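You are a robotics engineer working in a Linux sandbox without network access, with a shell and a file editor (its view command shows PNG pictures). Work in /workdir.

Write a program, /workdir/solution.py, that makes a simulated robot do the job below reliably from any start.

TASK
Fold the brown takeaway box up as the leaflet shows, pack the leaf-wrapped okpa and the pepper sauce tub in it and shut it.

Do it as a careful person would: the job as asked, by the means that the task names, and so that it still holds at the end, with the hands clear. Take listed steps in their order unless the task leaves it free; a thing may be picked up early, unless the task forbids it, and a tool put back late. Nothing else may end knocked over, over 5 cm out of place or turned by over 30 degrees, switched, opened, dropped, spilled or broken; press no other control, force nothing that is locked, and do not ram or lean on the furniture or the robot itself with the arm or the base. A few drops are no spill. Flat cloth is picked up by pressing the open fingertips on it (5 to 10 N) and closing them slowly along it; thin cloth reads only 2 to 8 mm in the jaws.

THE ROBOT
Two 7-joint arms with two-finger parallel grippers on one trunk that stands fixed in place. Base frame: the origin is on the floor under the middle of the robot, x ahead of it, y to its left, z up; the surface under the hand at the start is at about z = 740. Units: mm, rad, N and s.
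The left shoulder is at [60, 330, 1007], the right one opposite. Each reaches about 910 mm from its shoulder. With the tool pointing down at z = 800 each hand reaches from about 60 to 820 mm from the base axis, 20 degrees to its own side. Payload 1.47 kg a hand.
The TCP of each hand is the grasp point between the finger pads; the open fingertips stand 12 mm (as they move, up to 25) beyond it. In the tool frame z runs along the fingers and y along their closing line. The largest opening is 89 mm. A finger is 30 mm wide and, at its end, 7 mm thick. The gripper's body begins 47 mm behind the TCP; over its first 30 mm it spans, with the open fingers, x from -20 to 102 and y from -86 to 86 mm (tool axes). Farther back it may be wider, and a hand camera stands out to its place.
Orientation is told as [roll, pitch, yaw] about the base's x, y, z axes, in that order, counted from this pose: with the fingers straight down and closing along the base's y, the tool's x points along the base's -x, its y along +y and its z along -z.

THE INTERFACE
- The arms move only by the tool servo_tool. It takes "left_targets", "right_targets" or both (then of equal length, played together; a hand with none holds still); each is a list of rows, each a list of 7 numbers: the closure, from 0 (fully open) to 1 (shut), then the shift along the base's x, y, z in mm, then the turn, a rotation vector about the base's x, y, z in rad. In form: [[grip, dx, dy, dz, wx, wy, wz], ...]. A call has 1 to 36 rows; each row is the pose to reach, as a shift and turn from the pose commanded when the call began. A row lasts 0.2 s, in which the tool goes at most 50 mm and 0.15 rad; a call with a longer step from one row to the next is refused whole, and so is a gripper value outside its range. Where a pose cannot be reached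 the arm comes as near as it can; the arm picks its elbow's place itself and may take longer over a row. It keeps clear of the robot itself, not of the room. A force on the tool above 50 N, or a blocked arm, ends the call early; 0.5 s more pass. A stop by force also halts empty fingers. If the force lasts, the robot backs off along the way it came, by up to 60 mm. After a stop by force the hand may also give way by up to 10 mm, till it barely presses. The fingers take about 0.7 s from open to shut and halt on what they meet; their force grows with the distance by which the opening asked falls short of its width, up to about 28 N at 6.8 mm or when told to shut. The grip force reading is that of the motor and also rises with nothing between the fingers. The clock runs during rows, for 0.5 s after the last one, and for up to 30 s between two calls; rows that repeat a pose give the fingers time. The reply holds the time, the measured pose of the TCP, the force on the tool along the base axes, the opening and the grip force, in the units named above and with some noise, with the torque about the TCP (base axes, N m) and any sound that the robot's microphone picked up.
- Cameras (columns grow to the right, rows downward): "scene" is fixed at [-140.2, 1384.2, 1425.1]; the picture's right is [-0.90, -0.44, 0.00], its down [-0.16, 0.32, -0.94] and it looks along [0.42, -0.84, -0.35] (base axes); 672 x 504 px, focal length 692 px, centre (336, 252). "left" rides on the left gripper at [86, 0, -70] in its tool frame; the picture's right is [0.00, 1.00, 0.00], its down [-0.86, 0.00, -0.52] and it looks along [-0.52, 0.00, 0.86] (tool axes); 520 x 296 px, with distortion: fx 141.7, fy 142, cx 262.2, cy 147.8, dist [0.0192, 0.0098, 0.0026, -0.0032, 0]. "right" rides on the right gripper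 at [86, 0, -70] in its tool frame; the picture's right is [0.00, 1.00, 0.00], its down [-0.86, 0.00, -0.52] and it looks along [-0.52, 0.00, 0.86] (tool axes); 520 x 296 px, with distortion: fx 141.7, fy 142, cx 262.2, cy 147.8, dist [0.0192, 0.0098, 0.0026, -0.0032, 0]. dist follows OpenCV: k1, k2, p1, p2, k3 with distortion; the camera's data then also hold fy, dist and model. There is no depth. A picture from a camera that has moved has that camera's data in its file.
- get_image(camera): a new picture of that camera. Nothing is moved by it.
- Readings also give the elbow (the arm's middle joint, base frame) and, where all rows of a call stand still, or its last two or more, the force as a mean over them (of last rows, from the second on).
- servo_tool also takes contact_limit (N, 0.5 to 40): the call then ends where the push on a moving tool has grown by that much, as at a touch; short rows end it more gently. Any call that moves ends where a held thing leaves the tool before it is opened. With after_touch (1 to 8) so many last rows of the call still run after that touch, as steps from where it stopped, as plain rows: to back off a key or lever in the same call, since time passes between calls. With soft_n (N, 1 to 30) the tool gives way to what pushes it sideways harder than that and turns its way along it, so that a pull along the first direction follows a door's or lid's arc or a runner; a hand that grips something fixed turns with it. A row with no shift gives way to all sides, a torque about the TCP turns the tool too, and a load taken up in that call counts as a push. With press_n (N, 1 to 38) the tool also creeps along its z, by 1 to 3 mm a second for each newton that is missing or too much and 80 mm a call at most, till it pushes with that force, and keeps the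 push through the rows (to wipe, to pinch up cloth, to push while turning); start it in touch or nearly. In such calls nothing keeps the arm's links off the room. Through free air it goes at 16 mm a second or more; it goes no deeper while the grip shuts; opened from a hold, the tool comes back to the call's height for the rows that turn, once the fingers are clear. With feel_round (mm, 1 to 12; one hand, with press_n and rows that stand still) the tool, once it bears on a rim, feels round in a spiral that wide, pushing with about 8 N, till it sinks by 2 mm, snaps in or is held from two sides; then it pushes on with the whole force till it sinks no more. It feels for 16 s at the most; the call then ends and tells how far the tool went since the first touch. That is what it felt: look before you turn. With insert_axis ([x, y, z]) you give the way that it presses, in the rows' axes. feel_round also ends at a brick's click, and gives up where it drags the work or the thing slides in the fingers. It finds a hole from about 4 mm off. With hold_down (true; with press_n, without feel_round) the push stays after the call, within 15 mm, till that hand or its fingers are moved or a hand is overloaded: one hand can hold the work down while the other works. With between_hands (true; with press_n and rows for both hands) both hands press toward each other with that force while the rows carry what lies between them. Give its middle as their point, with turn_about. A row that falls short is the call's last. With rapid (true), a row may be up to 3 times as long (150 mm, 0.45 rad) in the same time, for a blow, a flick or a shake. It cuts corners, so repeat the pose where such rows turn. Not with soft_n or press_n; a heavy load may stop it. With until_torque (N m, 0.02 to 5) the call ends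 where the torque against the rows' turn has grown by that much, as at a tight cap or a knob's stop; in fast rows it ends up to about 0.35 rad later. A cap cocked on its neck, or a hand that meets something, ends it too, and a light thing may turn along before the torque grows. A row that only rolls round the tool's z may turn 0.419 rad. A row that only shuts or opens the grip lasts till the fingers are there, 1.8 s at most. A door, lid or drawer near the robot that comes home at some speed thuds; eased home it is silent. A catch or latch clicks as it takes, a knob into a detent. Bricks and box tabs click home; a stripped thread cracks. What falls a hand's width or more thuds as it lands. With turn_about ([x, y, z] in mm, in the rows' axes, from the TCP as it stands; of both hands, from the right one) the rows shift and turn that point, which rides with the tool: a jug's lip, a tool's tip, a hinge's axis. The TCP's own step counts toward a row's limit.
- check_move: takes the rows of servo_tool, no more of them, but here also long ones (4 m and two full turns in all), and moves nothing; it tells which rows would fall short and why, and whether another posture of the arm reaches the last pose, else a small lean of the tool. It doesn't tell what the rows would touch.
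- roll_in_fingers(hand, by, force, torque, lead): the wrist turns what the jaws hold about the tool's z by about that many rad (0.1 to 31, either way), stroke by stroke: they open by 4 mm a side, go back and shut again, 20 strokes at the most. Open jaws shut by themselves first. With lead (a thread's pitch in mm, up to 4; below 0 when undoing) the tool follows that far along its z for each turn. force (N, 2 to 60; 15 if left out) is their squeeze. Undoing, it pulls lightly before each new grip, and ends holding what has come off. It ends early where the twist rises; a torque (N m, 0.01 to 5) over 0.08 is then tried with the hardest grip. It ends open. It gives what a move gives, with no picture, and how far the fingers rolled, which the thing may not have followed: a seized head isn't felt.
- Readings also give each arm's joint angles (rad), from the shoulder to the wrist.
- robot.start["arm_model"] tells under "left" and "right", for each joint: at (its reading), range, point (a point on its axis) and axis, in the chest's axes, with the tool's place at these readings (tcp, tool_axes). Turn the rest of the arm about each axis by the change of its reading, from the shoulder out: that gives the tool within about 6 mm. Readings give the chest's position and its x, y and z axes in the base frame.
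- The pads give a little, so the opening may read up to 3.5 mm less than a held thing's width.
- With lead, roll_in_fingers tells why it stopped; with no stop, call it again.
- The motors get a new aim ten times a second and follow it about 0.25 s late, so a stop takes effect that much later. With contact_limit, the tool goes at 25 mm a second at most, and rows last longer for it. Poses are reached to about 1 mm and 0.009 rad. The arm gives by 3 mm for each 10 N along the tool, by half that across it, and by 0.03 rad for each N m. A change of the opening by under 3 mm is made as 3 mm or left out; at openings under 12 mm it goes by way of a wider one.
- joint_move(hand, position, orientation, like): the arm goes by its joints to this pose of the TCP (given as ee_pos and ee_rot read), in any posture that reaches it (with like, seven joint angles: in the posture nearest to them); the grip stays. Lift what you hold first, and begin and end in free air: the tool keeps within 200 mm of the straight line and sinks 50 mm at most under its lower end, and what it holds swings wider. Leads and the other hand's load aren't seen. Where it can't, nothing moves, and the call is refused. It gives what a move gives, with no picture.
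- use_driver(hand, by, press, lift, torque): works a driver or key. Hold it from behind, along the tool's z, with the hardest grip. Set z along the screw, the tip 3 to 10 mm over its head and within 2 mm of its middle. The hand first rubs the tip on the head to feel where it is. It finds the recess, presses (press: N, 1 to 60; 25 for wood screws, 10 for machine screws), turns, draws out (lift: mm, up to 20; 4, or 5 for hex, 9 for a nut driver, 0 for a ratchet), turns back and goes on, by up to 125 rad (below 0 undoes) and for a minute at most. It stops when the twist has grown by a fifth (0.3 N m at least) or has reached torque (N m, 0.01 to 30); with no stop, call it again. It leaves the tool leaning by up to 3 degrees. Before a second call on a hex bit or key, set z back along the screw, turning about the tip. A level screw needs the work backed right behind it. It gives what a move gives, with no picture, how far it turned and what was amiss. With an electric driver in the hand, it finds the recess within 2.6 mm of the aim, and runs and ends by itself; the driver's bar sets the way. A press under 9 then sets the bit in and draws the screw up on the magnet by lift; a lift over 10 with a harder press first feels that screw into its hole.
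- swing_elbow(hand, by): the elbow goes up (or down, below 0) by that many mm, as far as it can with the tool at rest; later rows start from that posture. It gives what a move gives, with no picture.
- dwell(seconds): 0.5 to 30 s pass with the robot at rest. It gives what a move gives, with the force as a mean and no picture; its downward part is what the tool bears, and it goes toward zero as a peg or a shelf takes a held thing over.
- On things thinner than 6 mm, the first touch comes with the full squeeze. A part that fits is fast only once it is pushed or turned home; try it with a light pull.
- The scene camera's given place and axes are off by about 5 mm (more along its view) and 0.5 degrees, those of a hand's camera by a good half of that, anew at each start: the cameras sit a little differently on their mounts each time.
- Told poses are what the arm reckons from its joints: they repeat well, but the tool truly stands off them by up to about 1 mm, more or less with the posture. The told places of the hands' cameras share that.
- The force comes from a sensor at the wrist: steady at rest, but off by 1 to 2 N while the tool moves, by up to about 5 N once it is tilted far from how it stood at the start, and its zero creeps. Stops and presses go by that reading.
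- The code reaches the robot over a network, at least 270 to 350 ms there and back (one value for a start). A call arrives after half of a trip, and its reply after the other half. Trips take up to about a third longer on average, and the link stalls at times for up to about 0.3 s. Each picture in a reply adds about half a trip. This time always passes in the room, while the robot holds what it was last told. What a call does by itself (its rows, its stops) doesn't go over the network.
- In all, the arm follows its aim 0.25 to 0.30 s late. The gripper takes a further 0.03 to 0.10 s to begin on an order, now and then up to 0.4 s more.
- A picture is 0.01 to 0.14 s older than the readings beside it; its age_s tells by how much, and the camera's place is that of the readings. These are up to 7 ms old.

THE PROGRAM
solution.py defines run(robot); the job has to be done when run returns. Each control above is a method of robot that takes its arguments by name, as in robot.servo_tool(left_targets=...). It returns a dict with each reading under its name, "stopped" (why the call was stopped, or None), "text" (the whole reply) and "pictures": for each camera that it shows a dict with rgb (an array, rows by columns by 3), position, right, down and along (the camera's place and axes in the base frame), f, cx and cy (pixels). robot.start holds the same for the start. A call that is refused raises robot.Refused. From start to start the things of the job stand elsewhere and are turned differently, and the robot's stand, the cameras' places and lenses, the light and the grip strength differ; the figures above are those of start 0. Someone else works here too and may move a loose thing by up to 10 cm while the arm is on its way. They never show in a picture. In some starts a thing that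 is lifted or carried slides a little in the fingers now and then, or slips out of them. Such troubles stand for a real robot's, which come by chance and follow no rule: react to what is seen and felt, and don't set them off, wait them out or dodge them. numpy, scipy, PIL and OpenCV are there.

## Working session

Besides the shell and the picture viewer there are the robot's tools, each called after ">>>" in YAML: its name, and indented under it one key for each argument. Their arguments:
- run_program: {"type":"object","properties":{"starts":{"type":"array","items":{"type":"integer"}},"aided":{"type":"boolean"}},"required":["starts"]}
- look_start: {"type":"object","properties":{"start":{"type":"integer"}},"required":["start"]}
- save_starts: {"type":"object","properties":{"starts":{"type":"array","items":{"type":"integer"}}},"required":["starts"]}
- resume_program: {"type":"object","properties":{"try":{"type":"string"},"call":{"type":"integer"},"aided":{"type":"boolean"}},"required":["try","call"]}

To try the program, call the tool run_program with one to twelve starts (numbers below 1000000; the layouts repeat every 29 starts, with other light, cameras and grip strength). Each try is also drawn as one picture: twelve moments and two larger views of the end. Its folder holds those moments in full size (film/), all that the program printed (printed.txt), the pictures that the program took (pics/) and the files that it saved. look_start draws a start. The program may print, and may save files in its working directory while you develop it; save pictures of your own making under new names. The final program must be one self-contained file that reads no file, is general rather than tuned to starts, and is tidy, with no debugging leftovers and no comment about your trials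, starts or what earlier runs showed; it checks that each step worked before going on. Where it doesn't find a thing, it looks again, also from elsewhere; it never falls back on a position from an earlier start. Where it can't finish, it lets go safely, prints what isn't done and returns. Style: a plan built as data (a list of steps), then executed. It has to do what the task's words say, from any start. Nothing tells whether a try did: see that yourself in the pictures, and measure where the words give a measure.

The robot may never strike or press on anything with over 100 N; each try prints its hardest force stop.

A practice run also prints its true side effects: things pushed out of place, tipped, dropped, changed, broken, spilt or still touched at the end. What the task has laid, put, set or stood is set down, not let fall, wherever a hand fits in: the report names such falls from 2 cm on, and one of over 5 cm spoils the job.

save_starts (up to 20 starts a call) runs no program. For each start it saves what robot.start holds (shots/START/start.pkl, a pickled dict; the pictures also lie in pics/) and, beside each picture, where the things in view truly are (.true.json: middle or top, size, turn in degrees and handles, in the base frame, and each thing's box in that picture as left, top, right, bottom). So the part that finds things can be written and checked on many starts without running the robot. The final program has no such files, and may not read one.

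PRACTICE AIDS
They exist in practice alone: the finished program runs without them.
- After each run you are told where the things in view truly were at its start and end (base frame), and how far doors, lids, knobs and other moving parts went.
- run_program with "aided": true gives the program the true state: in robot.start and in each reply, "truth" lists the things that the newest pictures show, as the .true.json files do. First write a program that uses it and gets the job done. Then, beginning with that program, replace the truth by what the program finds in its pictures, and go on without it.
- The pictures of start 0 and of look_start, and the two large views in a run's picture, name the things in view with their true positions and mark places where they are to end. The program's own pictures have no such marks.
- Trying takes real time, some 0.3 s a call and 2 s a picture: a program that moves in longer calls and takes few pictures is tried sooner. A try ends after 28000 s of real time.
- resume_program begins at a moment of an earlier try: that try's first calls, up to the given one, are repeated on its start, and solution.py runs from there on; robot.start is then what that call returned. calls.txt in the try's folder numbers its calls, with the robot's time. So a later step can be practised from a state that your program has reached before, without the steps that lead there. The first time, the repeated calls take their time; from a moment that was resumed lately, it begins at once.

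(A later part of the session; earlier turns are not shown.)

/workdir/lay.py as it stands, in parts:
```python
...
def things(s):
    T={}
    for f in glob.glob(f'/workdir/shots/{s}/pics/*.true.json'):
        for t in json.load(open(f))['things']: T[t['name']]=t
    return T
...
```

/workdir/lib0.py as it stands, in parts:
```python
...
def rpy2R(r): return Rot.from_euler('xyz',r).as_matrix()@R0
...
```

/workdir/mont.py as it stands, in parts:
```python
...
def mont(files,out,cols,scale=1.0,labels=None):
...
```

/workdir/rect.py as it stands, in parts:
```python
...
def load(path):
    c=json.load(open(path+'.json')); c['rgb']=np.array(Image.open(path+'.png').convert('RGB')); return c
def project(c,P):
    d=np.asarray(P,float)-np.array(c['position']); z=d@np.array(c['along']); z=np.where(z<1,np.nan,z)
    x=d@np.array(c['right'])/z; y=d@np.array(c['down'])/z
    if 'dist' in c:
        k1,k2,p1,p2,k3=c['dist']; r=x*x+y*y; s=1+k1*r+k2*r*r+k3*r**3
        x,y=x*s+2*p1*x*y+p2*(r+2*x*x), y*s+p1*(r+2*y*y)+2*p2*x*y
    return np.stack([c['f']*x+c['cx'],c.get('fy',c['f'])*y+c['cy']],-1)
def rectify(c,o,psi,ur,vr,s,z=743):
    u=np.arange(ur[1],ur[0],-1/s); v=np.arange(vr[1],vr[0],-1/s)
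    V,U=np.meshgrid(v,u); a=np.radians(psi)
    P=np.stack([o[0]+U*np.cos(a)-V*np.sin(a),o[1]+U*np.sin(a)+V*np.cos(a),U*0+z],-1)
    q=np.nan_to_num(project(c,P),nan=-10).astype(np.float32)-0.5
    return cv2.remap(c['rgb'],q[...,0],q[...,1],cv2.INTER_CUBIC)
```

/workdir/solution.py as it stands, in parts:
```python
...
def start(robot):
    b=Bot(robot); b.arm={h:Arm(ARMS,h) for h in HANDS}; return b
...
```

```bash
cd /workdir; cp e.py e_close_ok.py
cat lay.py; python3 lay.py | head -40; cat rect.py
```

```text
import json,glob,numpy as np
def things(s):
    T={}
    for f in glob.glob(f'/workdir/shots/{s}/pics/*.true.json'):
        for t in json.load(open(f))['things']: T[t['name']]=t
    return T
def poly(t):
    a=np.radians(t['yaw']); M=np.array([[np.cos(a),-np.sin(a)],[np.sin(a),np.cos(a)]]); w,d=t['size'][:2]
    return np.array(t['centre'][:2])+(np.array([[-1,-1],[1,-1],[1,1],[-1,1]])*[w/2,d/2])@M.T
if __name__=='__main__':
  for s in range(29):
    T=things(s); b=T['brown takeaway box']; o=f"{s:2d} box {b['centre'][0]:.0f},{b['centre'][1]:.0f},{b['yaw']+90:.0f}"
    for n in ('serving board','box leaflet'):
        if n in T:
            p=poly(T[n]); p=p[np.argsort(-p[:,1])[:2]]; o+=f" | {n[-5:]} "+' '.join('%d,%d'%tuple(x) for x in p)
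    for n in ('leaf-wrapped okpa','pepper sauce tub'):
        if n in T: o+=" | %d,%d,%d"%(*T[n]['centre'][:2],T[n]['yaw'])
    print(o,[n for n in T if not n.startswith(('brown','serving','box','leaf','pepper'))])
 0 box 492,151,9 | board 399,-19 574,-60 | 509,-132,-100 | 424,-113,-103 []
 1 box 605,177,121 | board 518,-54 398,-174 | aflet 786,30 971,-22 | 551,-208,-132 | 490,-146,-135 []
 2 box 504,182,25 | board 455,-42 615,-124 | 459,-139,66 | 537,-179,63 []
 3 box 533,140,40 | board 375,-25 542,-92 | 466,-154,-109 | 386,-121,-112 []
 4 box 435,120,60 | board 390,-154 528,-269 | aflet 717,-16 901,-73 | 437,-304,-127 | 370,-248,-130 []
 5 box 537,27,-2 | board 547,-158 377,-167 | 465,-211,6 | 469,-298,3 []
 6 box 364,241,-9 | board 411,73 251,-8 | aflet 630,100 823,90 | 407,-24,-60 | 330,-64,-63 []
 7 box 480,283,80 | board 278,-38 457,-45 | aflet 649,126 829,57 | 323,-125,91 | 410,-128,88 []
 8 box 487,133,31 | board 481,-119 309,-172 | aflet 637,-111 828,-138 | 380,-239,110 | 463,-214,107 []
 9 box 428,228,33 | board 533,-7 354,-20 | aflet 824,26 631,23 | 408,-102,97 | 495,-96,94 []
10 box 539,119,-1 | board 444,-128 612,-151 | 510,-270,175 | 522,-184,172 []
11 box 401,245,-4 | board 359,81 193,11 | aflet 497,30 690,27 | 271,-49,116 | 352,-15,113 []
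12 box 466,180,18 | board 378,-61 543,-102 | 428,-210,169 | 450,-125,166 []
13 box 441,136,-11 | board 244,-79 423,-97 | 283,-168,87 | 370,-178,84 []
14 box 521,270,-6 | board 387,10 556,-7 | aflet 890,116 700,83 | 467,-46,-3 | 458,-133,-6 []
15 box 471,168,-19 | board 309,-17 439,-126 | 344,-108,-37 | 288,-175,-40 []
16 box 406,77,85 | 502,-212,-78 | 416,-226,-81 []
17 box 471,73,9 | board 317,-170 479,-249 | aflet 611,-125 802,-155 | 323,-268,67 | 402,-306,64 []
18 box 515,93,20 | board 542,-118 387,-190 | 486,-198,28 | 522,-277,25 []
19 box 362,29,-5 | board 339,-132 484,-238 | aflet 601,-145 794,-152 | 396,-279,-123 | 325,-228,-126 []
20 box 411,222,31 | board 314,-4 464,-84 | aflet 784,49 592,35 | 367,-87,-25 | 326,-164,-28 []
21 box 535,137,13 | board 401,-72 283,-194 | aflet 593,-130 786,-140 | 437,-225,-131 | 375,-165,-134 []
22 box 507,116,-18 | board 479,-69 613,-190 | aflet 830,-80 1017,-127 | 459,-165,51 | 524,-223,48 []
23 box 443,226,-15 | board 462,38 315,-46 | 455,-119,-147 | 412,-43,-150 []
24 box 379,38,1 | board 368,-133 211,-200 | aflet 643,-143 827,-200 | 309,-212,26 | 342,-292,23 []
25 box 392,147,3 | board 402,-27 225,-58 | aflet 471,-5 664,-12 | 288,-135,103 | 373,-119,100 []
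26 box 415,167,-11 | board 324,-1 497,-51 | 429,-120,-103 | 345,-96,-106 []
27 box 439,40,12 | board 433,-131 282,-208 | aflet 723,-108 540,-168 | 380,-212,30 | 420,-290,27 []
28 box 430,87,-2 | board 413,-141 250,-187 | aflet 677,-148 491,-198 | 346,-211,19 | 370,-295,16 []
import numpy as np, json, cv2
from PIL import Image, ImageDraw
def load(path):
    c=json.load(open(path+'.json')); c['rgb']=np.array(Image.open(path+'.png').convert('RGB')); return c
def project(c,P):
    d=np.asarray(P,float)-np.array(c['position']); z=d@np.array(c['along']); z=np.where(z<1,np.nan,z)
    x=d@np.array(c['right'])/z; y=d@np.array(c['down'])/z
    if 'dist' in c:
        k1,k2,p1,p2,k3=c['dist']; r=x*x+y*y; s=1+k1*r+k2*r*r+k3*r**3
        x,y=x*s+2*p1*x*y+p2*(r+2*x*x), y*s+p1*(r+2*y*y)+2*p2*x*y
    return np.stack([c['f']*x+c['cx'],c.get('fy',c['f'])*y+c['cy']],-1)
def rectify(c,o,psi,ur,vr,s,z=743):
    u=np.arange(ur[1],ur[0],-1/s); v=np.arange(vr[1],vr[0],-1/s)
    V,U=np.meshgrid(v,u); a=np.radians(psi)
    P=np.stack([o[0]+U*np.cos(a)-V*np.sin(a),o[1]+U*np.sin(a)+V*np.cos(a),U*0+z],-1)
    q=np.nan_to_num(project(c,P),nan=-10).astype(np.float32)-0.5
    return cv2.remap(c['rgb'],q[...,0],q[...,1],cv2.INTER_CUBIC)
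```

```bash
cd /workdir; cat mont.py; python3 - <<'E'
from mont import mont
S=[1,4,6,7,11,14,16,19,24]
mont([f'shots/{s}/pics/000_scene.png' for s in S],'v/a.png',3,0.75,[str(s) for s in S])
mont([f'shots/{s}/pics/000_{h}.png' for s in (1,6,7,11,19) for h in ('left','right')],'v/b.png',2,1,[f'{s}{h}' for s in (1,6,7,11,19) for h in 'lr'])
E
```

```text
import sys
from PIL import Image, ImageDraw
def mont(files,out,cols,scale=1.0,labels=None):
    ims=[Image.open(f).convert('RGB') if isinstance(f,str) else f for f in files]
    ims=[i.resize((int(i.width*scale),int(i.height*scale)),Image.LANCZOS) for i in ims]
    w=max(i.width for i in ims);h=max(i.height for i in ims)
    rows=(len(ims)+cols-1)//cols
    M=Image.new('RGB',(w*cols,h*rows))
    for k,i in enumerate(ims):
        M.paste(i,((k%cols)*w,(k//cols)*h))
        if labels: ImageDraw.Draw(M).text(((k%cols)*w+3,(k//cols)*h+3),str(labels[k]),fill=(255,255,0))
    M.save(out)
```

View /workdir/v/a.png

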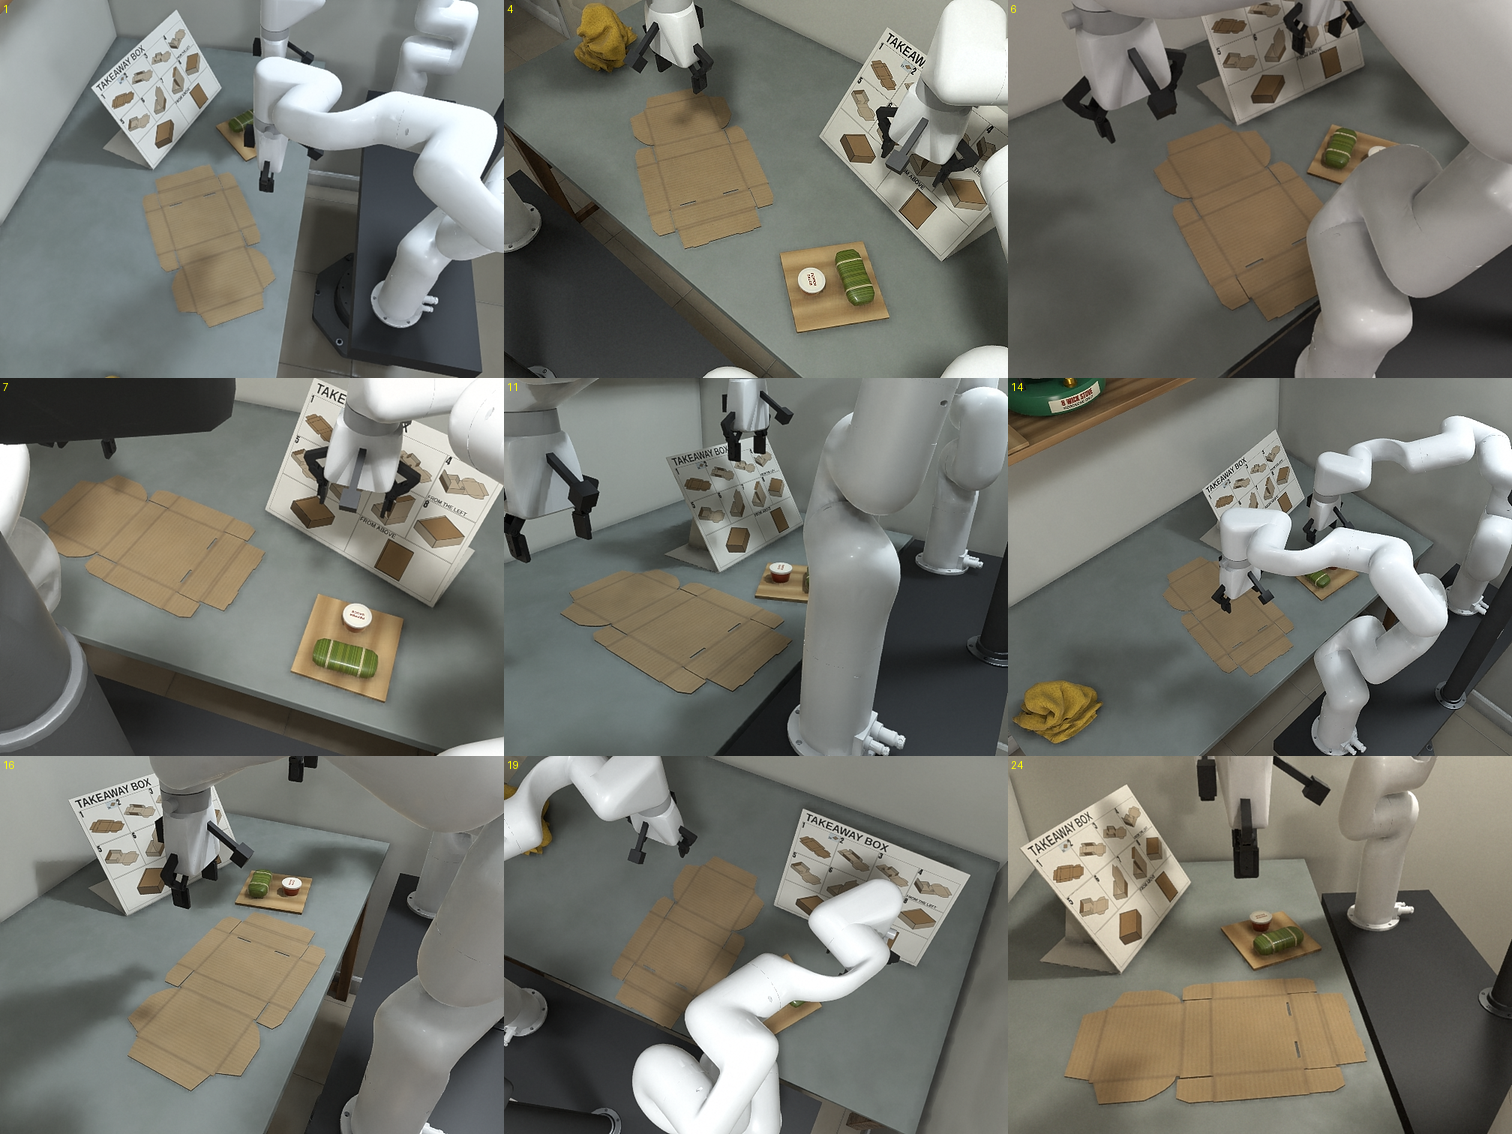

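View /workdir/v/b.png

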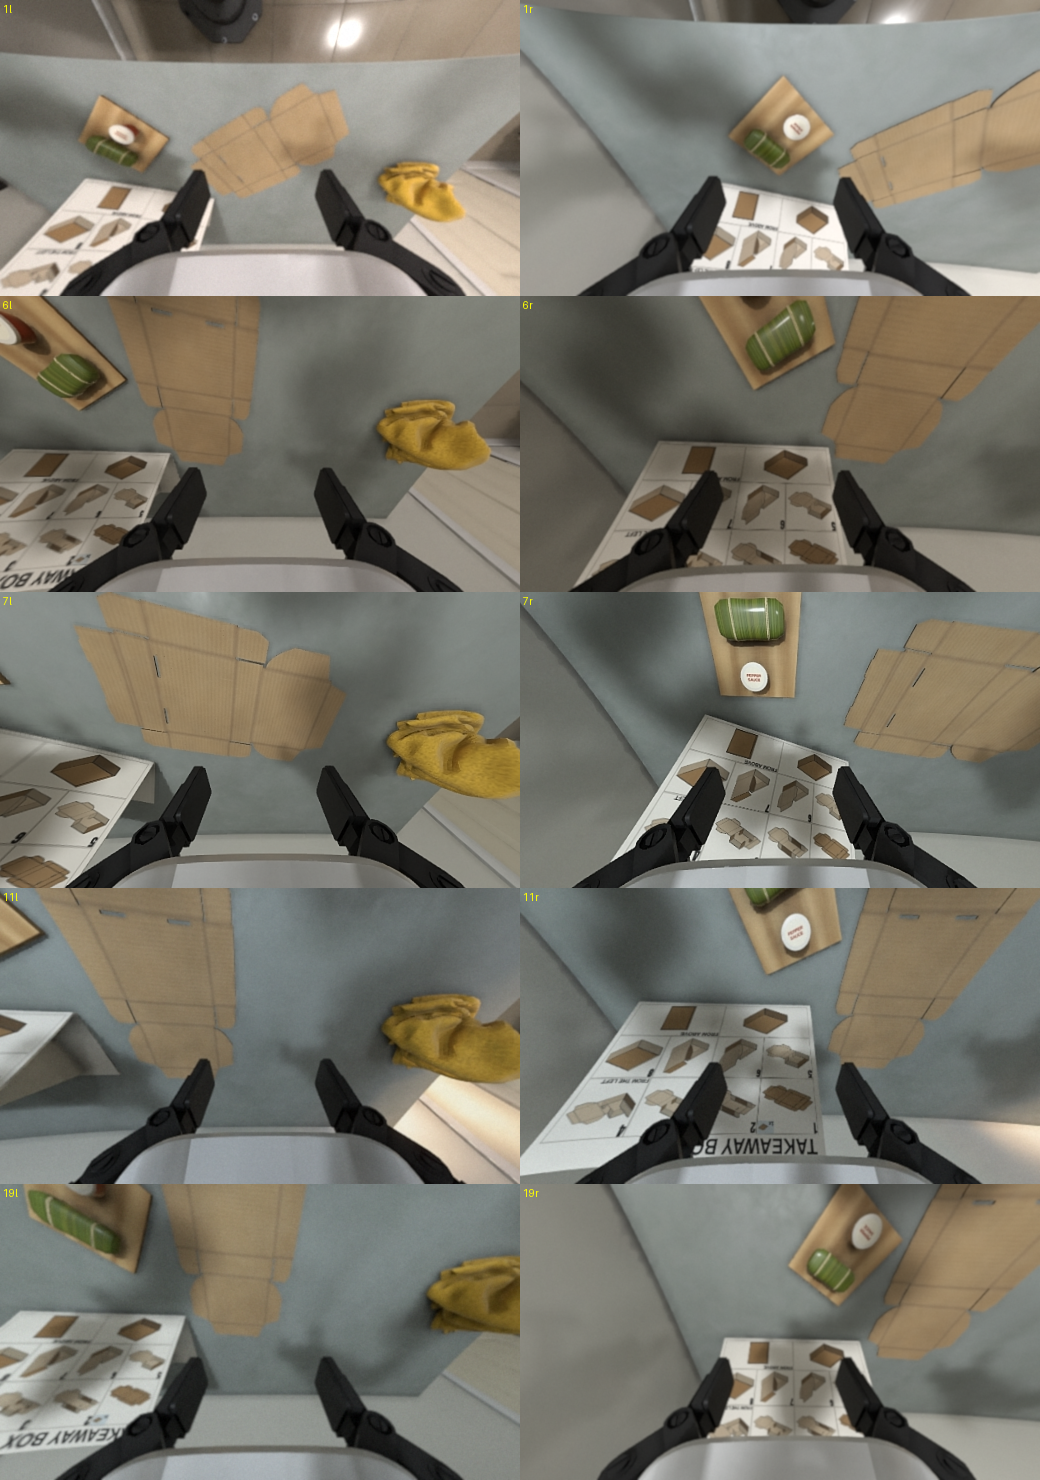

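```bash
cd /workdir; ls runs/045_start20/pics runs/043_start20/pics | head -30; cat shots/4/pics/000_left.json; python3 - <<'E'
import pickle,numpy as np
s=pickle.load(open('shots/4/start.pkl','rb')); print(list(s.keys())); print({k:(type(v).__name__) for k,v in s['pictures']['left'].items()})
from lay import things
print(sorted({t['foot_top_z'][0] for s in range(29) for n,t in things(s).items() if n=='brown takeaway box'}))
for s in range(29):
    d=pickle.load(open(f'shots/{s}/start.pkl','rb')); print(s,np.round(d['left_ee_pos']),np.round(d['right_ee_pos']),round(d['pictures']['left']['f']),d['pictures']['left']['rgb'].shape[:2],np.round(d['chest position']),end=' | ' if s%2==0 else '\n')
E
grep -l "21" /dev/null; ls runs | head -50 | tr '\n' ' '; sed -n '/^def run/,$p' runs/036_start20/solution.py; cat runs/036_start20/log.txt | cut -c1-200
```

```text
runs/043_start20/pics:
285_right.json
285_right.png
293_right.json
293_right.png

runs/045_start20/pics:
322_right.json
322_right.png
342_left.json
342_left.png
{"position": [355.4, 142.1, 1094.2], "right": [-0.0015, 1.0, -0.0009], "down": [0.8557, 0.0018, 0.5175], "along": [0.5175, 0.0001, -0.8557], "f": 141.7, "cx": 262.2, "cy": 147.8, "fy": 142.0, "dist": [0.0192, 0.0098, 0.0026, -0.0032, 0], "model": "radial", "age_s": 0.091}['stopped', 'text', 'time', 'left_ee_pos', 'left_ee_rot', 'left_ft_force', 'left_ft_torque', 'left_finger_gap', 'left_finger_force', 'left_joint angles', 'left_elbow', 'right_ee_pos', 'right_ee_rot', 'right_ft_force', 'right_ft_torque', 'right_finger_gap', 'right_finger_force', 'right_joint angles', 'right_elbow', 'chest position', 'chest axes', 'pictures', 'arm_model']
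{'position': 'ndarray', 'right': 'ndarray', 'down': 'ndarray', 'along': 'ndarray', 'f': 'float', 'cx': 'float', 'cy': 'float', 'fy': 'float', 'dist': 'ndarray', 'model': 'str', 'age_s': 'float', 'rgb': 'ndarray'}
[740.0]
0 [ 417.  201. 1020.] [ 383.  -84. 1064.] 142 (296, 520) [   0.    0. 1007.] | 1 [ 406.  221. 1051.] [ 464. -178.  975.] 142 (296, 520) [   0.   -0. 1007.]
2 [568. 327. 979.] [ 446. -124. 1041.] 142 (296, 520) [  -0.   -0. 1007.] | 3 [ 402.  228. 1062.] [ 436. -156. 1072.] 142 (296, 520) [   0.   -0. 1007.]
4 [ 441.  142. 1025.] [ 553. -298. 1003.] 142 (296, 520) [   0.    0. 1007.] | 5 [450. 107. 994.] [ 408. -218. 1077.] 142 (296, 520) [  -0.   -0. 1007.]
6 [ 440.  399. 1058.] [516. -23. 985.] 142 (296, 520) [  -0.    0. 1007.] | 7 [481. 424. 981.] [ 456.  -76. 1014.] 142 (296, 520) [   0.   -0. 1007.]
8 [ 451.  108. 1051.] [ 517. -306. 1013.] 142 (296, 520) [  -0.    0. 1007.] | 9 [ 434.  346. 1065.] [ 454.  -91. 1043.] 142 (296, 520) [   0.    0. 1007.]
10 [536. 177. 981.] [ 416. -203. 1020.] 142 (296, 520) [   0.   -0. 1007.] | 11 [462. 444. 978.] [ 461.  -40. 1027.] 142 (296, 520) [   0.    0. 1007.]
12 [456. 278. 980.] [ 442. -135. 1042.] 142 (296, 520) [   0.    0. 1007.] | 13 [ 441.  141. 1036.] [ 435. -158. 1058.] 142 (296, 520) [  -0.   -0. 1007.]
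14 [ 394.  360. 1079.] [461. -42. 982.] 142 (296, 520) [  -0.    0. 1007.] | 15 [ 431.  167. 1037.] [ 443. -133. 1054.] 142 (296, 520) [  -0.    0. 1007.]
16 [466. 158. 981.] [ 406. -223. 1078.] 142 (296, 520) [  -0.   -0. 1007.] | 17 [ 488.  103. 1033.] [ 412. -318. 1024.] 142 (296, 520) [   0.    0. 1007.]
18 [ 456.   82. 1013.] [ 390. -249. 1078.] 142 (296, 520) [  -0.    0. 1007.] | 19 [ 503.   86. 1071.] [ 435. -387. 1036.] 142 (296, 520) [   0.   -0. 1007.]
20 [ 403.  228. 1078.] [ 459.  -60. 1033.] 142 (296, 520) [   0.   -0. 1007.] | 21 [ 362.  150. 1083.] [ 469. -192. 1057.] 142 (296, 520) [  -0.    0. 1007.]
22 [ 426.  181. 1061.] [ 576. -267.  981.] 142 (296, 520) [  -0.    0. 1007.] | 23 [ 398.  238. 1059.] [ 458.  -69. 1016.] 142 (296, 520) [  -0.   -0. 1007.]
24 [ 390.   40. 1083.] [ 454. -460. 1026.] 142 (296, 520) [   0.   -0. 1007.] | 25 [ 415.  204. 1077.] [ 441. -141. 1030.] 142 (296, 520) [   0.   -0. 1007.]
26 [450. 227. 984.] [ 385.  -71. 1071.] 142 (296, 520) [   0.   -0. 1007.] | 27 [ 453.   96. 1048.] [ 460. -240. 1025.] 142 (296, 520) [  -0.   -0. 1007.]
28 [449. 111. 991.] [ 454. -280.  996.] 142 (296, 520) [  -0.   -0. 1007.] | 003_start10 004_start10 005_start21 006_start21 007_start21 008_start21 009_start21 010_start21 011_start21 012_start21 013_start20 014_start20 015_start20 016_start20 017_start20 018_start20 019_start20 020_start20 021_start20 022_start20 023_start20 024_start20 025_start20 026_start20 027_start20 028_start20 029_start20 030_start20 031_start20 032_start20 033_start20 034_start20 035_start20 036_start20 037_start20 038_start20 039_start20 040_start20 041_start20 042_start20 043_start20 044_start20 045_start20 def run(robot):
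    b=start(robot); F=true_frame(b.last); h='right'; rep(b,F,'start')
    Q=lambda w,g: F(-78.6+g/2,5,w,yaw=-90,lean=(0,-53),gap=g)
    g=11
    b.go(right=Q(35,g),step=2,turn=3,wait=4); rep(b,F,f'gap{b.last["right_finger_gap"]}')
    for w in (26,18,12,6,0,-4,-8):
        b.go(right=Q(w,g),step=2,wait=2); rep(b,F,f' w{w} gap{b.last["right_finger_gap"]}')
        if force(b,h)[2]>36: break
    dwell(b,6); rep(b,F,' dwell')
    b.go(right=Q(w,0),step=2,wait=4); rep(b,F,f'shut gap{b.last["right_finger_gap"]}')
    b.go(right=Q(w,15),step=2,wait=4); rep(b,F,f'open gap{b.last["right_finger_gap"]}')
    b.go(right=Q(35,15),step=4,wait=4); rep(b,F,f'up gap{b.last["right_finger_gap"]}')
start l:54.0,183.2,185.5 F0.0,0.2,-0.4 r:-70.7,-1.5,28.7 F-0.7,-1.2,3.6 c178 FW=90 IW=121 LBE=89 LFE=90 LS=88 RBE=87 RS=88 WT=49 box=490,228,741,-82,t0 
gap13.2 l:54.0,183.3,185.4 F0.2,0.3,-0.3 r:-73.7,5.1,33.9 F-0.6,0.3,-0.8 c187 FW=90 IW=122 LBE=89 LFE=90 LS=88 RBE=87 RS=88 WT=50 box=486,234,744,-82,t1 
 w26 gap12.3 l:53.9,183.3,185.5 F0.1,0.3,-0.1 r:-73.8,5.7,28.7 F-1.8,-0.5,5.9 c191 FW=90 IW=121 LBE=89 LFE=90 LS=88 RBE=87 RS=88 WT=53 box=487,235,741,-82,t0 
 w18 gap12.0 l:53.7,183.1,185.7 F0.2,0.6,-0.2 r:-73.9,5.7,26.9 F-4.3,-4.1,17.3 c190 FW=90 IW=120 LBE=89 LFE=90 LS=88 RBE=87 RS=88 WT=55 box=487,235,741,-82,t0 
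 w12 gap12.3 l:53.7,183.1,185.8 F-0.0,0.4,-0.3 r:-73.7,5.9,25.6 F-5.8,-6.2,25.3 c190 FW=90 IW=113 LBE=89 LFE=90 LS=88 RBE=87 RS=88 WT=62 box=487,235,741,-82,t0 
 w6 gap12.9 l:53.5,183.1,185.9 F0.0,0.2,-0.1 r:-72.8,6.2,24.5 F-7.9,-9.0,32.7 c189 FW=90 IW=106 LBE=89 LFE=90 LS=88 RBE=87 RS=88 WT=69 box=488,235,742,-83,t0 
 w0 gap12.9 l:53.3,182.8,186.2 F0.4,0.4,-0.3 r:-72.4,6.5,24.0 F-9.3,-12.1,42.4 c189 FW=90 IW=106 LBE=89 LFE=90 LS=88 RBE=87 RS=88 WT=69 box=488,235,742,-83,t0 
 dwell l:53.4,183.0,186.1 F0.0,0.3,-0.4 r:-70.4,7.5,23.0 F-7.6,-7.4,39.0 c187 FW=90 IW=106 LBE=89 LFE=90 LS=88 RBE=87 RS=88 WT=69 box=491,235,741,-84,t0 
shut gap10.9 l:53.6,183.1,186.0 F-0.1,0.5,-0.3 r:-71.4,8.4,22.7 F-1.0,-2.9,38.4 c187 BW=-2 FW=90 IW=106 LBE=89 LFE=90 LS=89 RBE=87 RS=88 WT=74 box=492,236,744,-84,t2 
open gap14.3 l:53.5,183.1,186.1 F0.0,0.2,-0.1 r:-68.7,8.7,21.3 F-6.3,-3.5,36.1 c187 FW=91 IW=93 LBE=89 LFE=91 LS=89 RBE=87 RS=89 WT=87 box=492,236,741,-84,t0 ['heard: click, click']
up gap14.3 l:54.0,183.4,185.6 F-0.0,0.6,0.0 r:-71.1,5.0,33.2 F-0.7,0.1,-0.3 c187 FW=89 IW=92 LBE=89 LFE=90 LS=89 RBE=87 RS=89 WT=87 box=492,231,741,-84,t0 
```

```bash
cd /workdir; python3 - <<'E'
from rect import *; from lay import things
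def pose(s):
    T=things(s); b=T['brown takeaway box']; return b['centre'],b['yaw']+90
out=[]
for s in (4,):
    c=load(f'shots/{s}/pics/000_scene'); o,psi=pose(s)
    im=rectify(c,o,psi,(-200,325),(-155,155),2.6)
    im=Image.fromarray(np.rot90(im,-1).copy()); d=ImageDraw.Draw(im)
    for u in range(-200,326,50): d.line([((u+200)*2.6,0),((u+200)*2.6,10)],fill='red'); d.text(((u+200)*2.6+2,10),str(u),fill='red')
    im.save('v/a.png')
E
```

```text
(no output)
```

View /workdir/v/a.png

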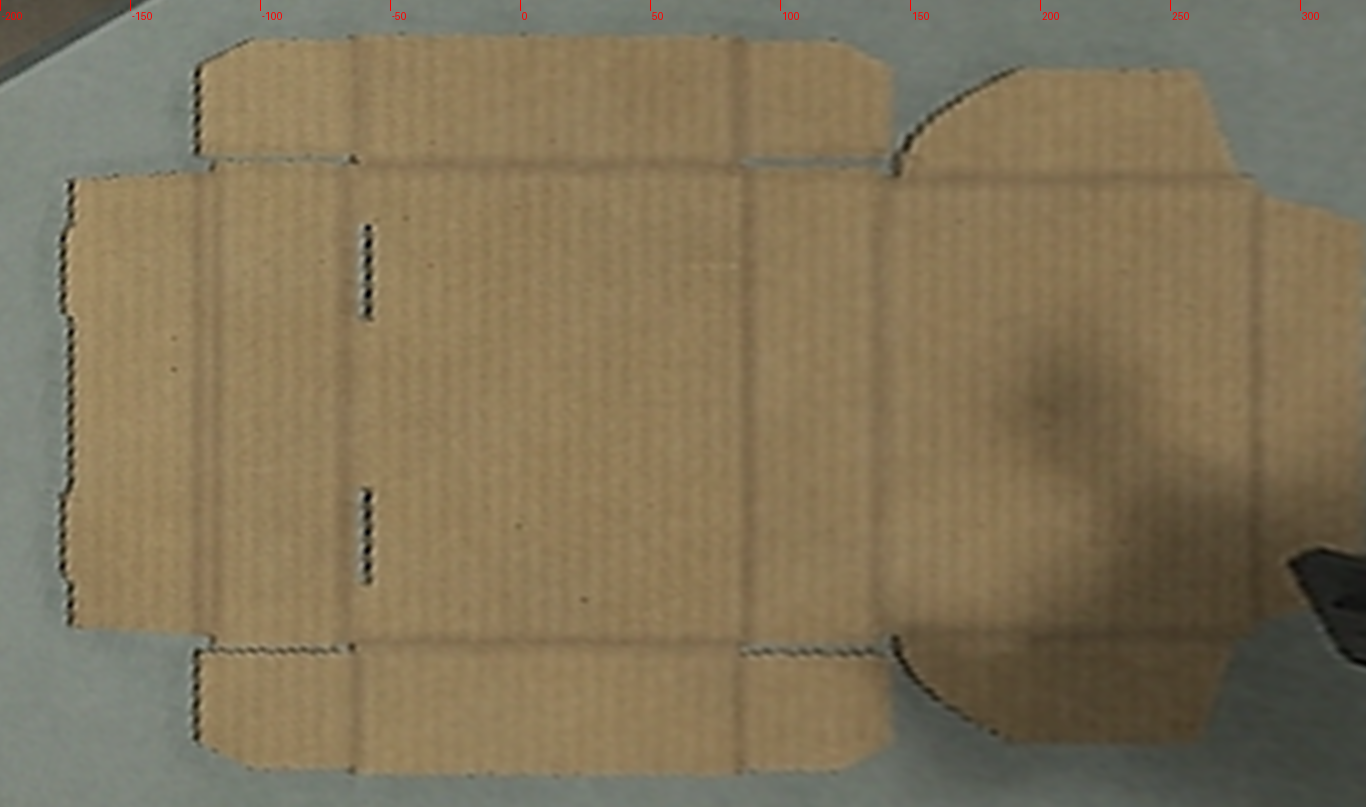

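```bash
cd /workdir; python3 - <<'E'
import json,numpy as np,pickle
from lib0 import rpy2R
for s in (0,1,6,7,11,19,24):
    d=pickle.load(open(f'shots/{s}/start.pkl','rb'))
    for h in ('left','right'):
        c=d['pictures'][h]; R=rpy2R(d[h+'_ee_rot'])
        print(s,h,c['f'],c['fy'],c['cx'],c['cy'],c['dist'],c['model'],np.round(R.T@(c['position']-np.array(d[h+'_ee_pos'])),1),np.round(R.T@c['along'],3))
print({(pickle.load(open(f'shots/{s}/start.pkl','rb'))['pictures'][h].get('model'),pickle.load(open(f'shots/{s}/start.pkl','rb'))['pictures'][h]['f']) for s in range(29) for h in ('left','right')})
E
```

```text
0 left 141.7 142.0 262.2 147.8 [ 0.0192  0.0098  0.0026 -0.0032  0.    ] radial [ 87.1   0.1 -69.5] [-0.517  0.     0.856]
0 right 141.7 142.0 262.2 147.8 [ 0.0192  0.0098  0.0026 -0.0032  0.    ] radial [ 86.4   0.4 -69.4] [-0.518 -0.     0.856]
1 left 141.7 142.0 262.2 147.8 [ 0.0192  0.0098  0.0026 -0.0032  0.    ] radial [ 85.2  -0.6 -69.6] [-0.516  0.001  0.857]
1 right 141.7 142.0 262.2 147.8 [ 0.0192  0.0098  0.0026 -0.0032  0.    ] radial [ 86.5  -0.  -69.3] [-0.517  0.     0.856]
6 left 141.7 142.0 262.2 147.8 [ 0.0192  0.0098  0.0026 -0.0032  0.    ] radial [ 85.6  -0.7 -69.4] [-0.516 -0.     0.857]
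6 right 141.7 142.0 262.2 147.8 [ 0.0192  0.0098  0.0026 -0.0032  0.    ] radial [ 86.5  -0.2 -69.4] [-0.516  0.     0.857]
7 left 141.7 142.0 262.2 147.8 [ 0.0192  0.0098  0.0026 -0.0032  0.    ] radial [ 86.1  -0.9 -69.3] [-0.517 -0.002  0.856]
7 right 141.7 142.0 262.2 147.8 [ 0.0192  0.0098  0.0026 -0.0032  0.    ] radial [ 86.3  -0.3 -69.2] [-0.516 -0.001  0.856]
11 left 141.7 142.0 262.2 147.8 [ 0.0192  0.0098  0.0026 -0.0032  0.    ] radial [ 86.3   0.7 -69.3] [-0.519 -0.001  0.855]
11 right 141.7 142.0 262.2 147.8 [ 0.0192  0.0098  0.0026 -0.0032  0.    ] radial [ 86.2   0.2 -69.4] [-0.518 -0.001  0.855]
19 left 141.7 142.0 262.2 147.8 [ 0.0192  0.0098  0.0026 -0.0032  0.    ] radial [ 87.4  -0.1 -69.3] [-0.518 -0.     0.856]
19 right 141.7 142.0 262.2 147.8 [ 0.0192  0.0098  0.0026 -0.0032  0.    ] radial [ 86.2   0.3 -69.5] [-0.517 -0.001  0.856]
24 left 141.7 142.0 262.2 147.8 [ 0.0192  0.0098  0.0026 -0.0032  0.    ] radial [ 86.7  -0.8 -69.3] [-0.518  0.     0.856]
24 right 141.7 142.0 262.2 147.8 [ 0.0192  0.0098  0.0026 -0.0032  0.    ] radial [ 86.4  -0.1 -69.5] [-0.518  0.001  0.856]
{('radial', 141.7)}
```

```bash
cd /workdir; cat > t.py <<'E'
from rect import *; from lay import things
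rng=np.random.default_rng(0)
def samp(c,P):
    q=project(c,P); ok=(q[:,0]>5)&(q[:,0]<515)&(q[:,1]>5)&(q[:,1]<165); q=q[ok].astype(int)
    im=cv2.GaussianBlur(c['rgb'].astype(np.float32),(0,0),1); return im[q[:,1],q[:,0]]
def st(x):
    if len(x)<15: return '        -        '
    R,G,B=x.T; return "%3d %+.2f(%.2f) %+.2f"%(np.median(x.mean(1)),np.median((R-B)/(R+B)),np.subtract(*np.percentile((R-B)/(R+B),[90,10])),np.median((R-G)/(R+G)))
for s in range(29):
    T=things(s); b=T['brown takeaway box']; a=np.radians(b['yaw']+90); M=np.array([[np.cos(a),-np.sin(a)],[np.sin(a),np.cos(a)]])
    f=lambda uv:np.c_[b['centre'][:2]+uv@M.T,np.full(len(uv),743)]
    o=f"{s:2d}"
    for h in ('left','right'):
        c=load(f'shots/{s}/pics/000_{h}')
        o+=' | '+st(samp(c,f(rng.uniform([-160,-70],[290,70],(400,2)))))+'  '+st(samp(c,f(rng.uniform([-60,165],[300,220],(400,2)))))
    print(o)
E
python3 t.py
```

```text
 0 | 121 +0.23(0.02) +0.09  103 +0.01(0.03) -0.01 | 121 +0.22(0.02) +0.09  104 +0.00(0.03) -0.01
 1 | 150 +0.24(0.02) +0.09  159 +0.02(0.10) -0.00 | 150 +0.20(0.02) +0.08  159 -0.01(0.00) -0.02
 2 | 118 +0.23(0.02) +0.08  115 +0.00(0.01) -0.03 | 108 +0.25(0.01) +0.09  108 +0.03(0.01) -0.01
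 3 | 135 +0.20(0.02) +0.07  135 -0.01(0.02) -0.03 | 127 +0.22(0.02) +0.08  116 -0.00(0.02) -0.02
 4 | 134 +0.23(0.02) +0.08  135 +0.01(0.01) -0.02 | 125 +0.22(0.01) +0.07          -        
 5 | 133 +0.25(0.02) +0.08  118 +0.04(0.02) -0.02 | 134 +0.26(0.02) +0.09  109 +0.05(0.02) -0.00
 6 | 106 +0.26(0.01) +0.10  112 +0.03(0.00) -0.01 | 102 +0.27(0.01) +0.10  108 +0.04(0.01) -0.00
 7 | 124 +0.22(0.03) +0.08  107 +0.00(0.01) -0.02 | 123 +0.20(0.02) +0.07  131 -0.03(0.00) -0.03
 8 | 108 +0.24(0.02) +0.08  120 +0.01(0.01) -0.02 | 107 +0.23(0.02) +0.08          -        
 9 | 127 +0.23(0.02) +0.07  113 +0.01(0.01) -0.03 | 117 +0.21(0.02) +0.05   98 -0.02(0.01) -0.05
10 | 140 +0.24(0.01) +0.09  126 +0.03(0.02) -0.00 | 153 +0.21(0.02) +0.07  145 -0.00(0.01) -0.02
11 | 116 +0.18(0.01) +0.06  121 -0.05(0.01) -0.04 | 113 +0.19(0.01) +0.07  117 -0.04(0.01) -0.04
12 | 144 +0.28(0.01) +0.12  134 +0.07(0.02) +0.02 | 131 +0.19(0.02) +0.06  126 -0.03(0.02) -0.04
13 | 117 +0.19(0.02) +0.06  110 -0.03(0.02) -0.04 | 129 +0.21(0.01) +0.08  126 -0.01(0.02) -0.02
14 | 130 +0.16(0.02) +0.05  127 -0.06(0.01) -0.05 | 126 +0.20(0.02) +0.06  123 -0.02(0.01) -0.04
15 | 139 +0.23(0.02) +0.09  111 +0.01(0.02) -0.01 | 114 +0.18(0.01) +0.05   91 -0.05(0.03) -0.05
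16 | 124 +0.19(0.02) +0.06          -         | 144 +0.18(0.02) +0.06  144 -0.04(0.01) -0.04
17 | 132 +0.25(0.02) +0.11  138 +0.03(0.02) +0.01 | 114 +0.18(0.02) +0.06  117 -0.04(0.01) -0.04
18 | 154 +0.25(0.04) +0.09  152 +0.04(0.01) -0.00 | 167 +0.24(0.04) +0.09  163 +0.03(0.01) -0.01
19 | 122 +0.19(0.01) +0.06  123 -0.04(0.01) -0.04 | 127 +0.22(0.01) +0.08  126 -0.00(0.00) -0.02
20 | 101 +0.26(0.02) +0.10  103 +0.03(0.01) -0.00 | 120 +0.25(0.02) +0.10  121 +0.02(0.01) -0.00
21 | 125 +0.25(0.02) +0.10  104 +0.04(0.03) +0.00 | 113 +0.20(0.02) +0.07   87 -0.00(0.03) -0.03
22 | 126 +0.20(0.02) +0.07  108 -0.01(0.02) -0.03 | 111 +0.23(0.01) +0.08  113 -0.00(0.01) -0.02
23 | 141 +0.20(0.01) +0.06  119 -0.02(0.02) -0.03 | 139 +0.21(0.01) +0.07  121 -0.01(0.02) -0.03
24 | 114 +0.25(0.02) +0.08  108 +0.04(0.02) -0.02 | 116 +0.25(0.02) +0.08   87 +0.05(0.01) -0.01
25 | 129 +0.15(0.01) +0.04  131 -0.08(0.01) -0.06 | 120 +0.19(0.02) +0.06  119 -0.04(0.01) -0.04
26 | 112 +0.21(0.02) +0.07  107 -0.02(0.01) -0.03 | 126 +0.24(0.02) +0.09  119 +0.02(0.02) -0.01
27 |  99 +0.27(0.03) +0.10  102 +0.05(0.02) -0.00 | 120 +0.27(0.02) +0.09  129 +0.05(0.02) +0.00
28 | 127 +0.23(0.02) +0.08  122 +0.01(0.01) -0.02 | 136 +0.22(0.01) +0.09  107 +0.01(0.01) -0.01
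```

```bash
cd /workdir; cat > t.py <<'E'
from rect import *; from lay import things; from mont import mont
ims=[]
for s,h in ((24,'scene'),(11,'right'),(11,'left'),(1,'scene')):
    t=things(s)['box leaflet']; c=load(f'shots/{s}/pics/000_{h}'); a=np.radians(t['yaw']+90); M=np.array([[np.cos(a),-np.sin(a),0],[np.sin(a),np.cos(a),0],[0,0,1]])
    P=lambda d,y,w: np.r_[t['centre'][:2],740]+M@np.array([d-96.5,y,w])
    im=Image.fromarray(c['rgb']); d=ImageDraw.Draw(im)
    for loop,col in (([(0,210,0),(0,-210,0),(193,-210,0),(193,210,0)],'blue'),([(0,210,0),(0,-210,0),(135,-210,265),(135,210,265)],'red')):
        for A,B in zip(loop,loop[1:]+loop[:1]):
            q=project(c,np.linspace(P(*A),P(*B),20)); d.line([tuple(x) for x in q if np.isfinite(x).all()],fill=col)
    ims.append(im.crop((0,0,520,300)))
mont(ims,'v/a.png',2)
E
python3 t.py
```

```text
(no output)
```

View /workdir/v/a.png

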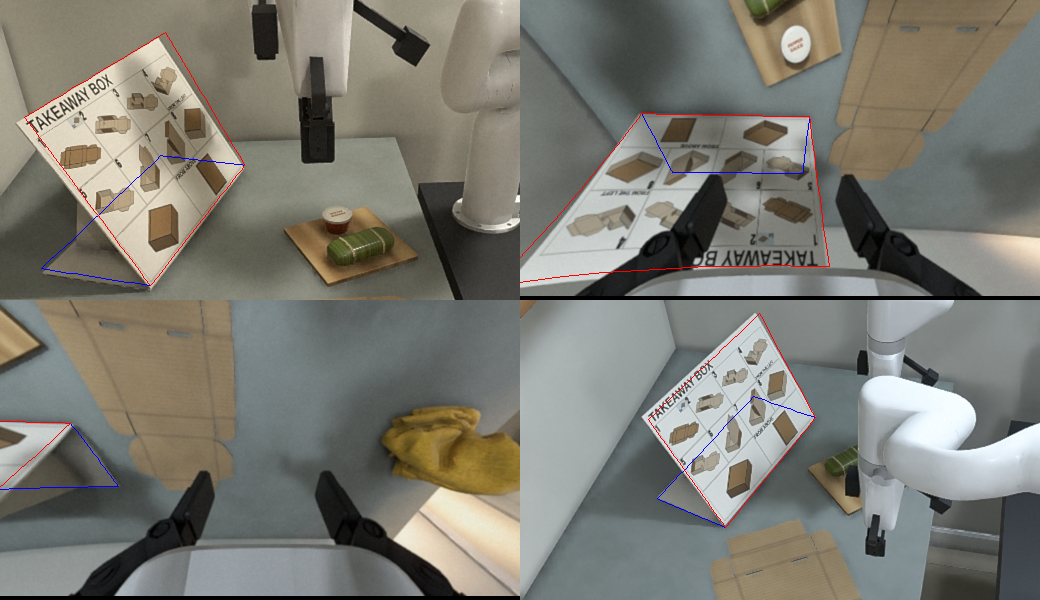

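```bash
cd /workdir; cat > t.py <<'E'
from rect import *; from lay import things; from mont import mont
ims=[];L=[]
for s in (25,11,24,1,28,19):
  for h in ('left','right'):
    c=load(f'shots/{s}/pics/000_{h}'); im=Image.fromarray(rectify(c,(0,0),0,(100,1150),(-600,900),0.25,740)); d=ImageDraw.Draw(im)
    for x in range(200,1150,200): d.text((0,(1150-x)/4-5),f'-{x}',fill='red')
    for y in range(-400,900,200): d.text(((900-y)/4,250),f'|{y}',fill='red')
    ims.append(im); L.append(f'{s}{h}')
mont(ims,'v/a.png',4,1,L)
E
python3 t.py
```

```text
(no output)
```

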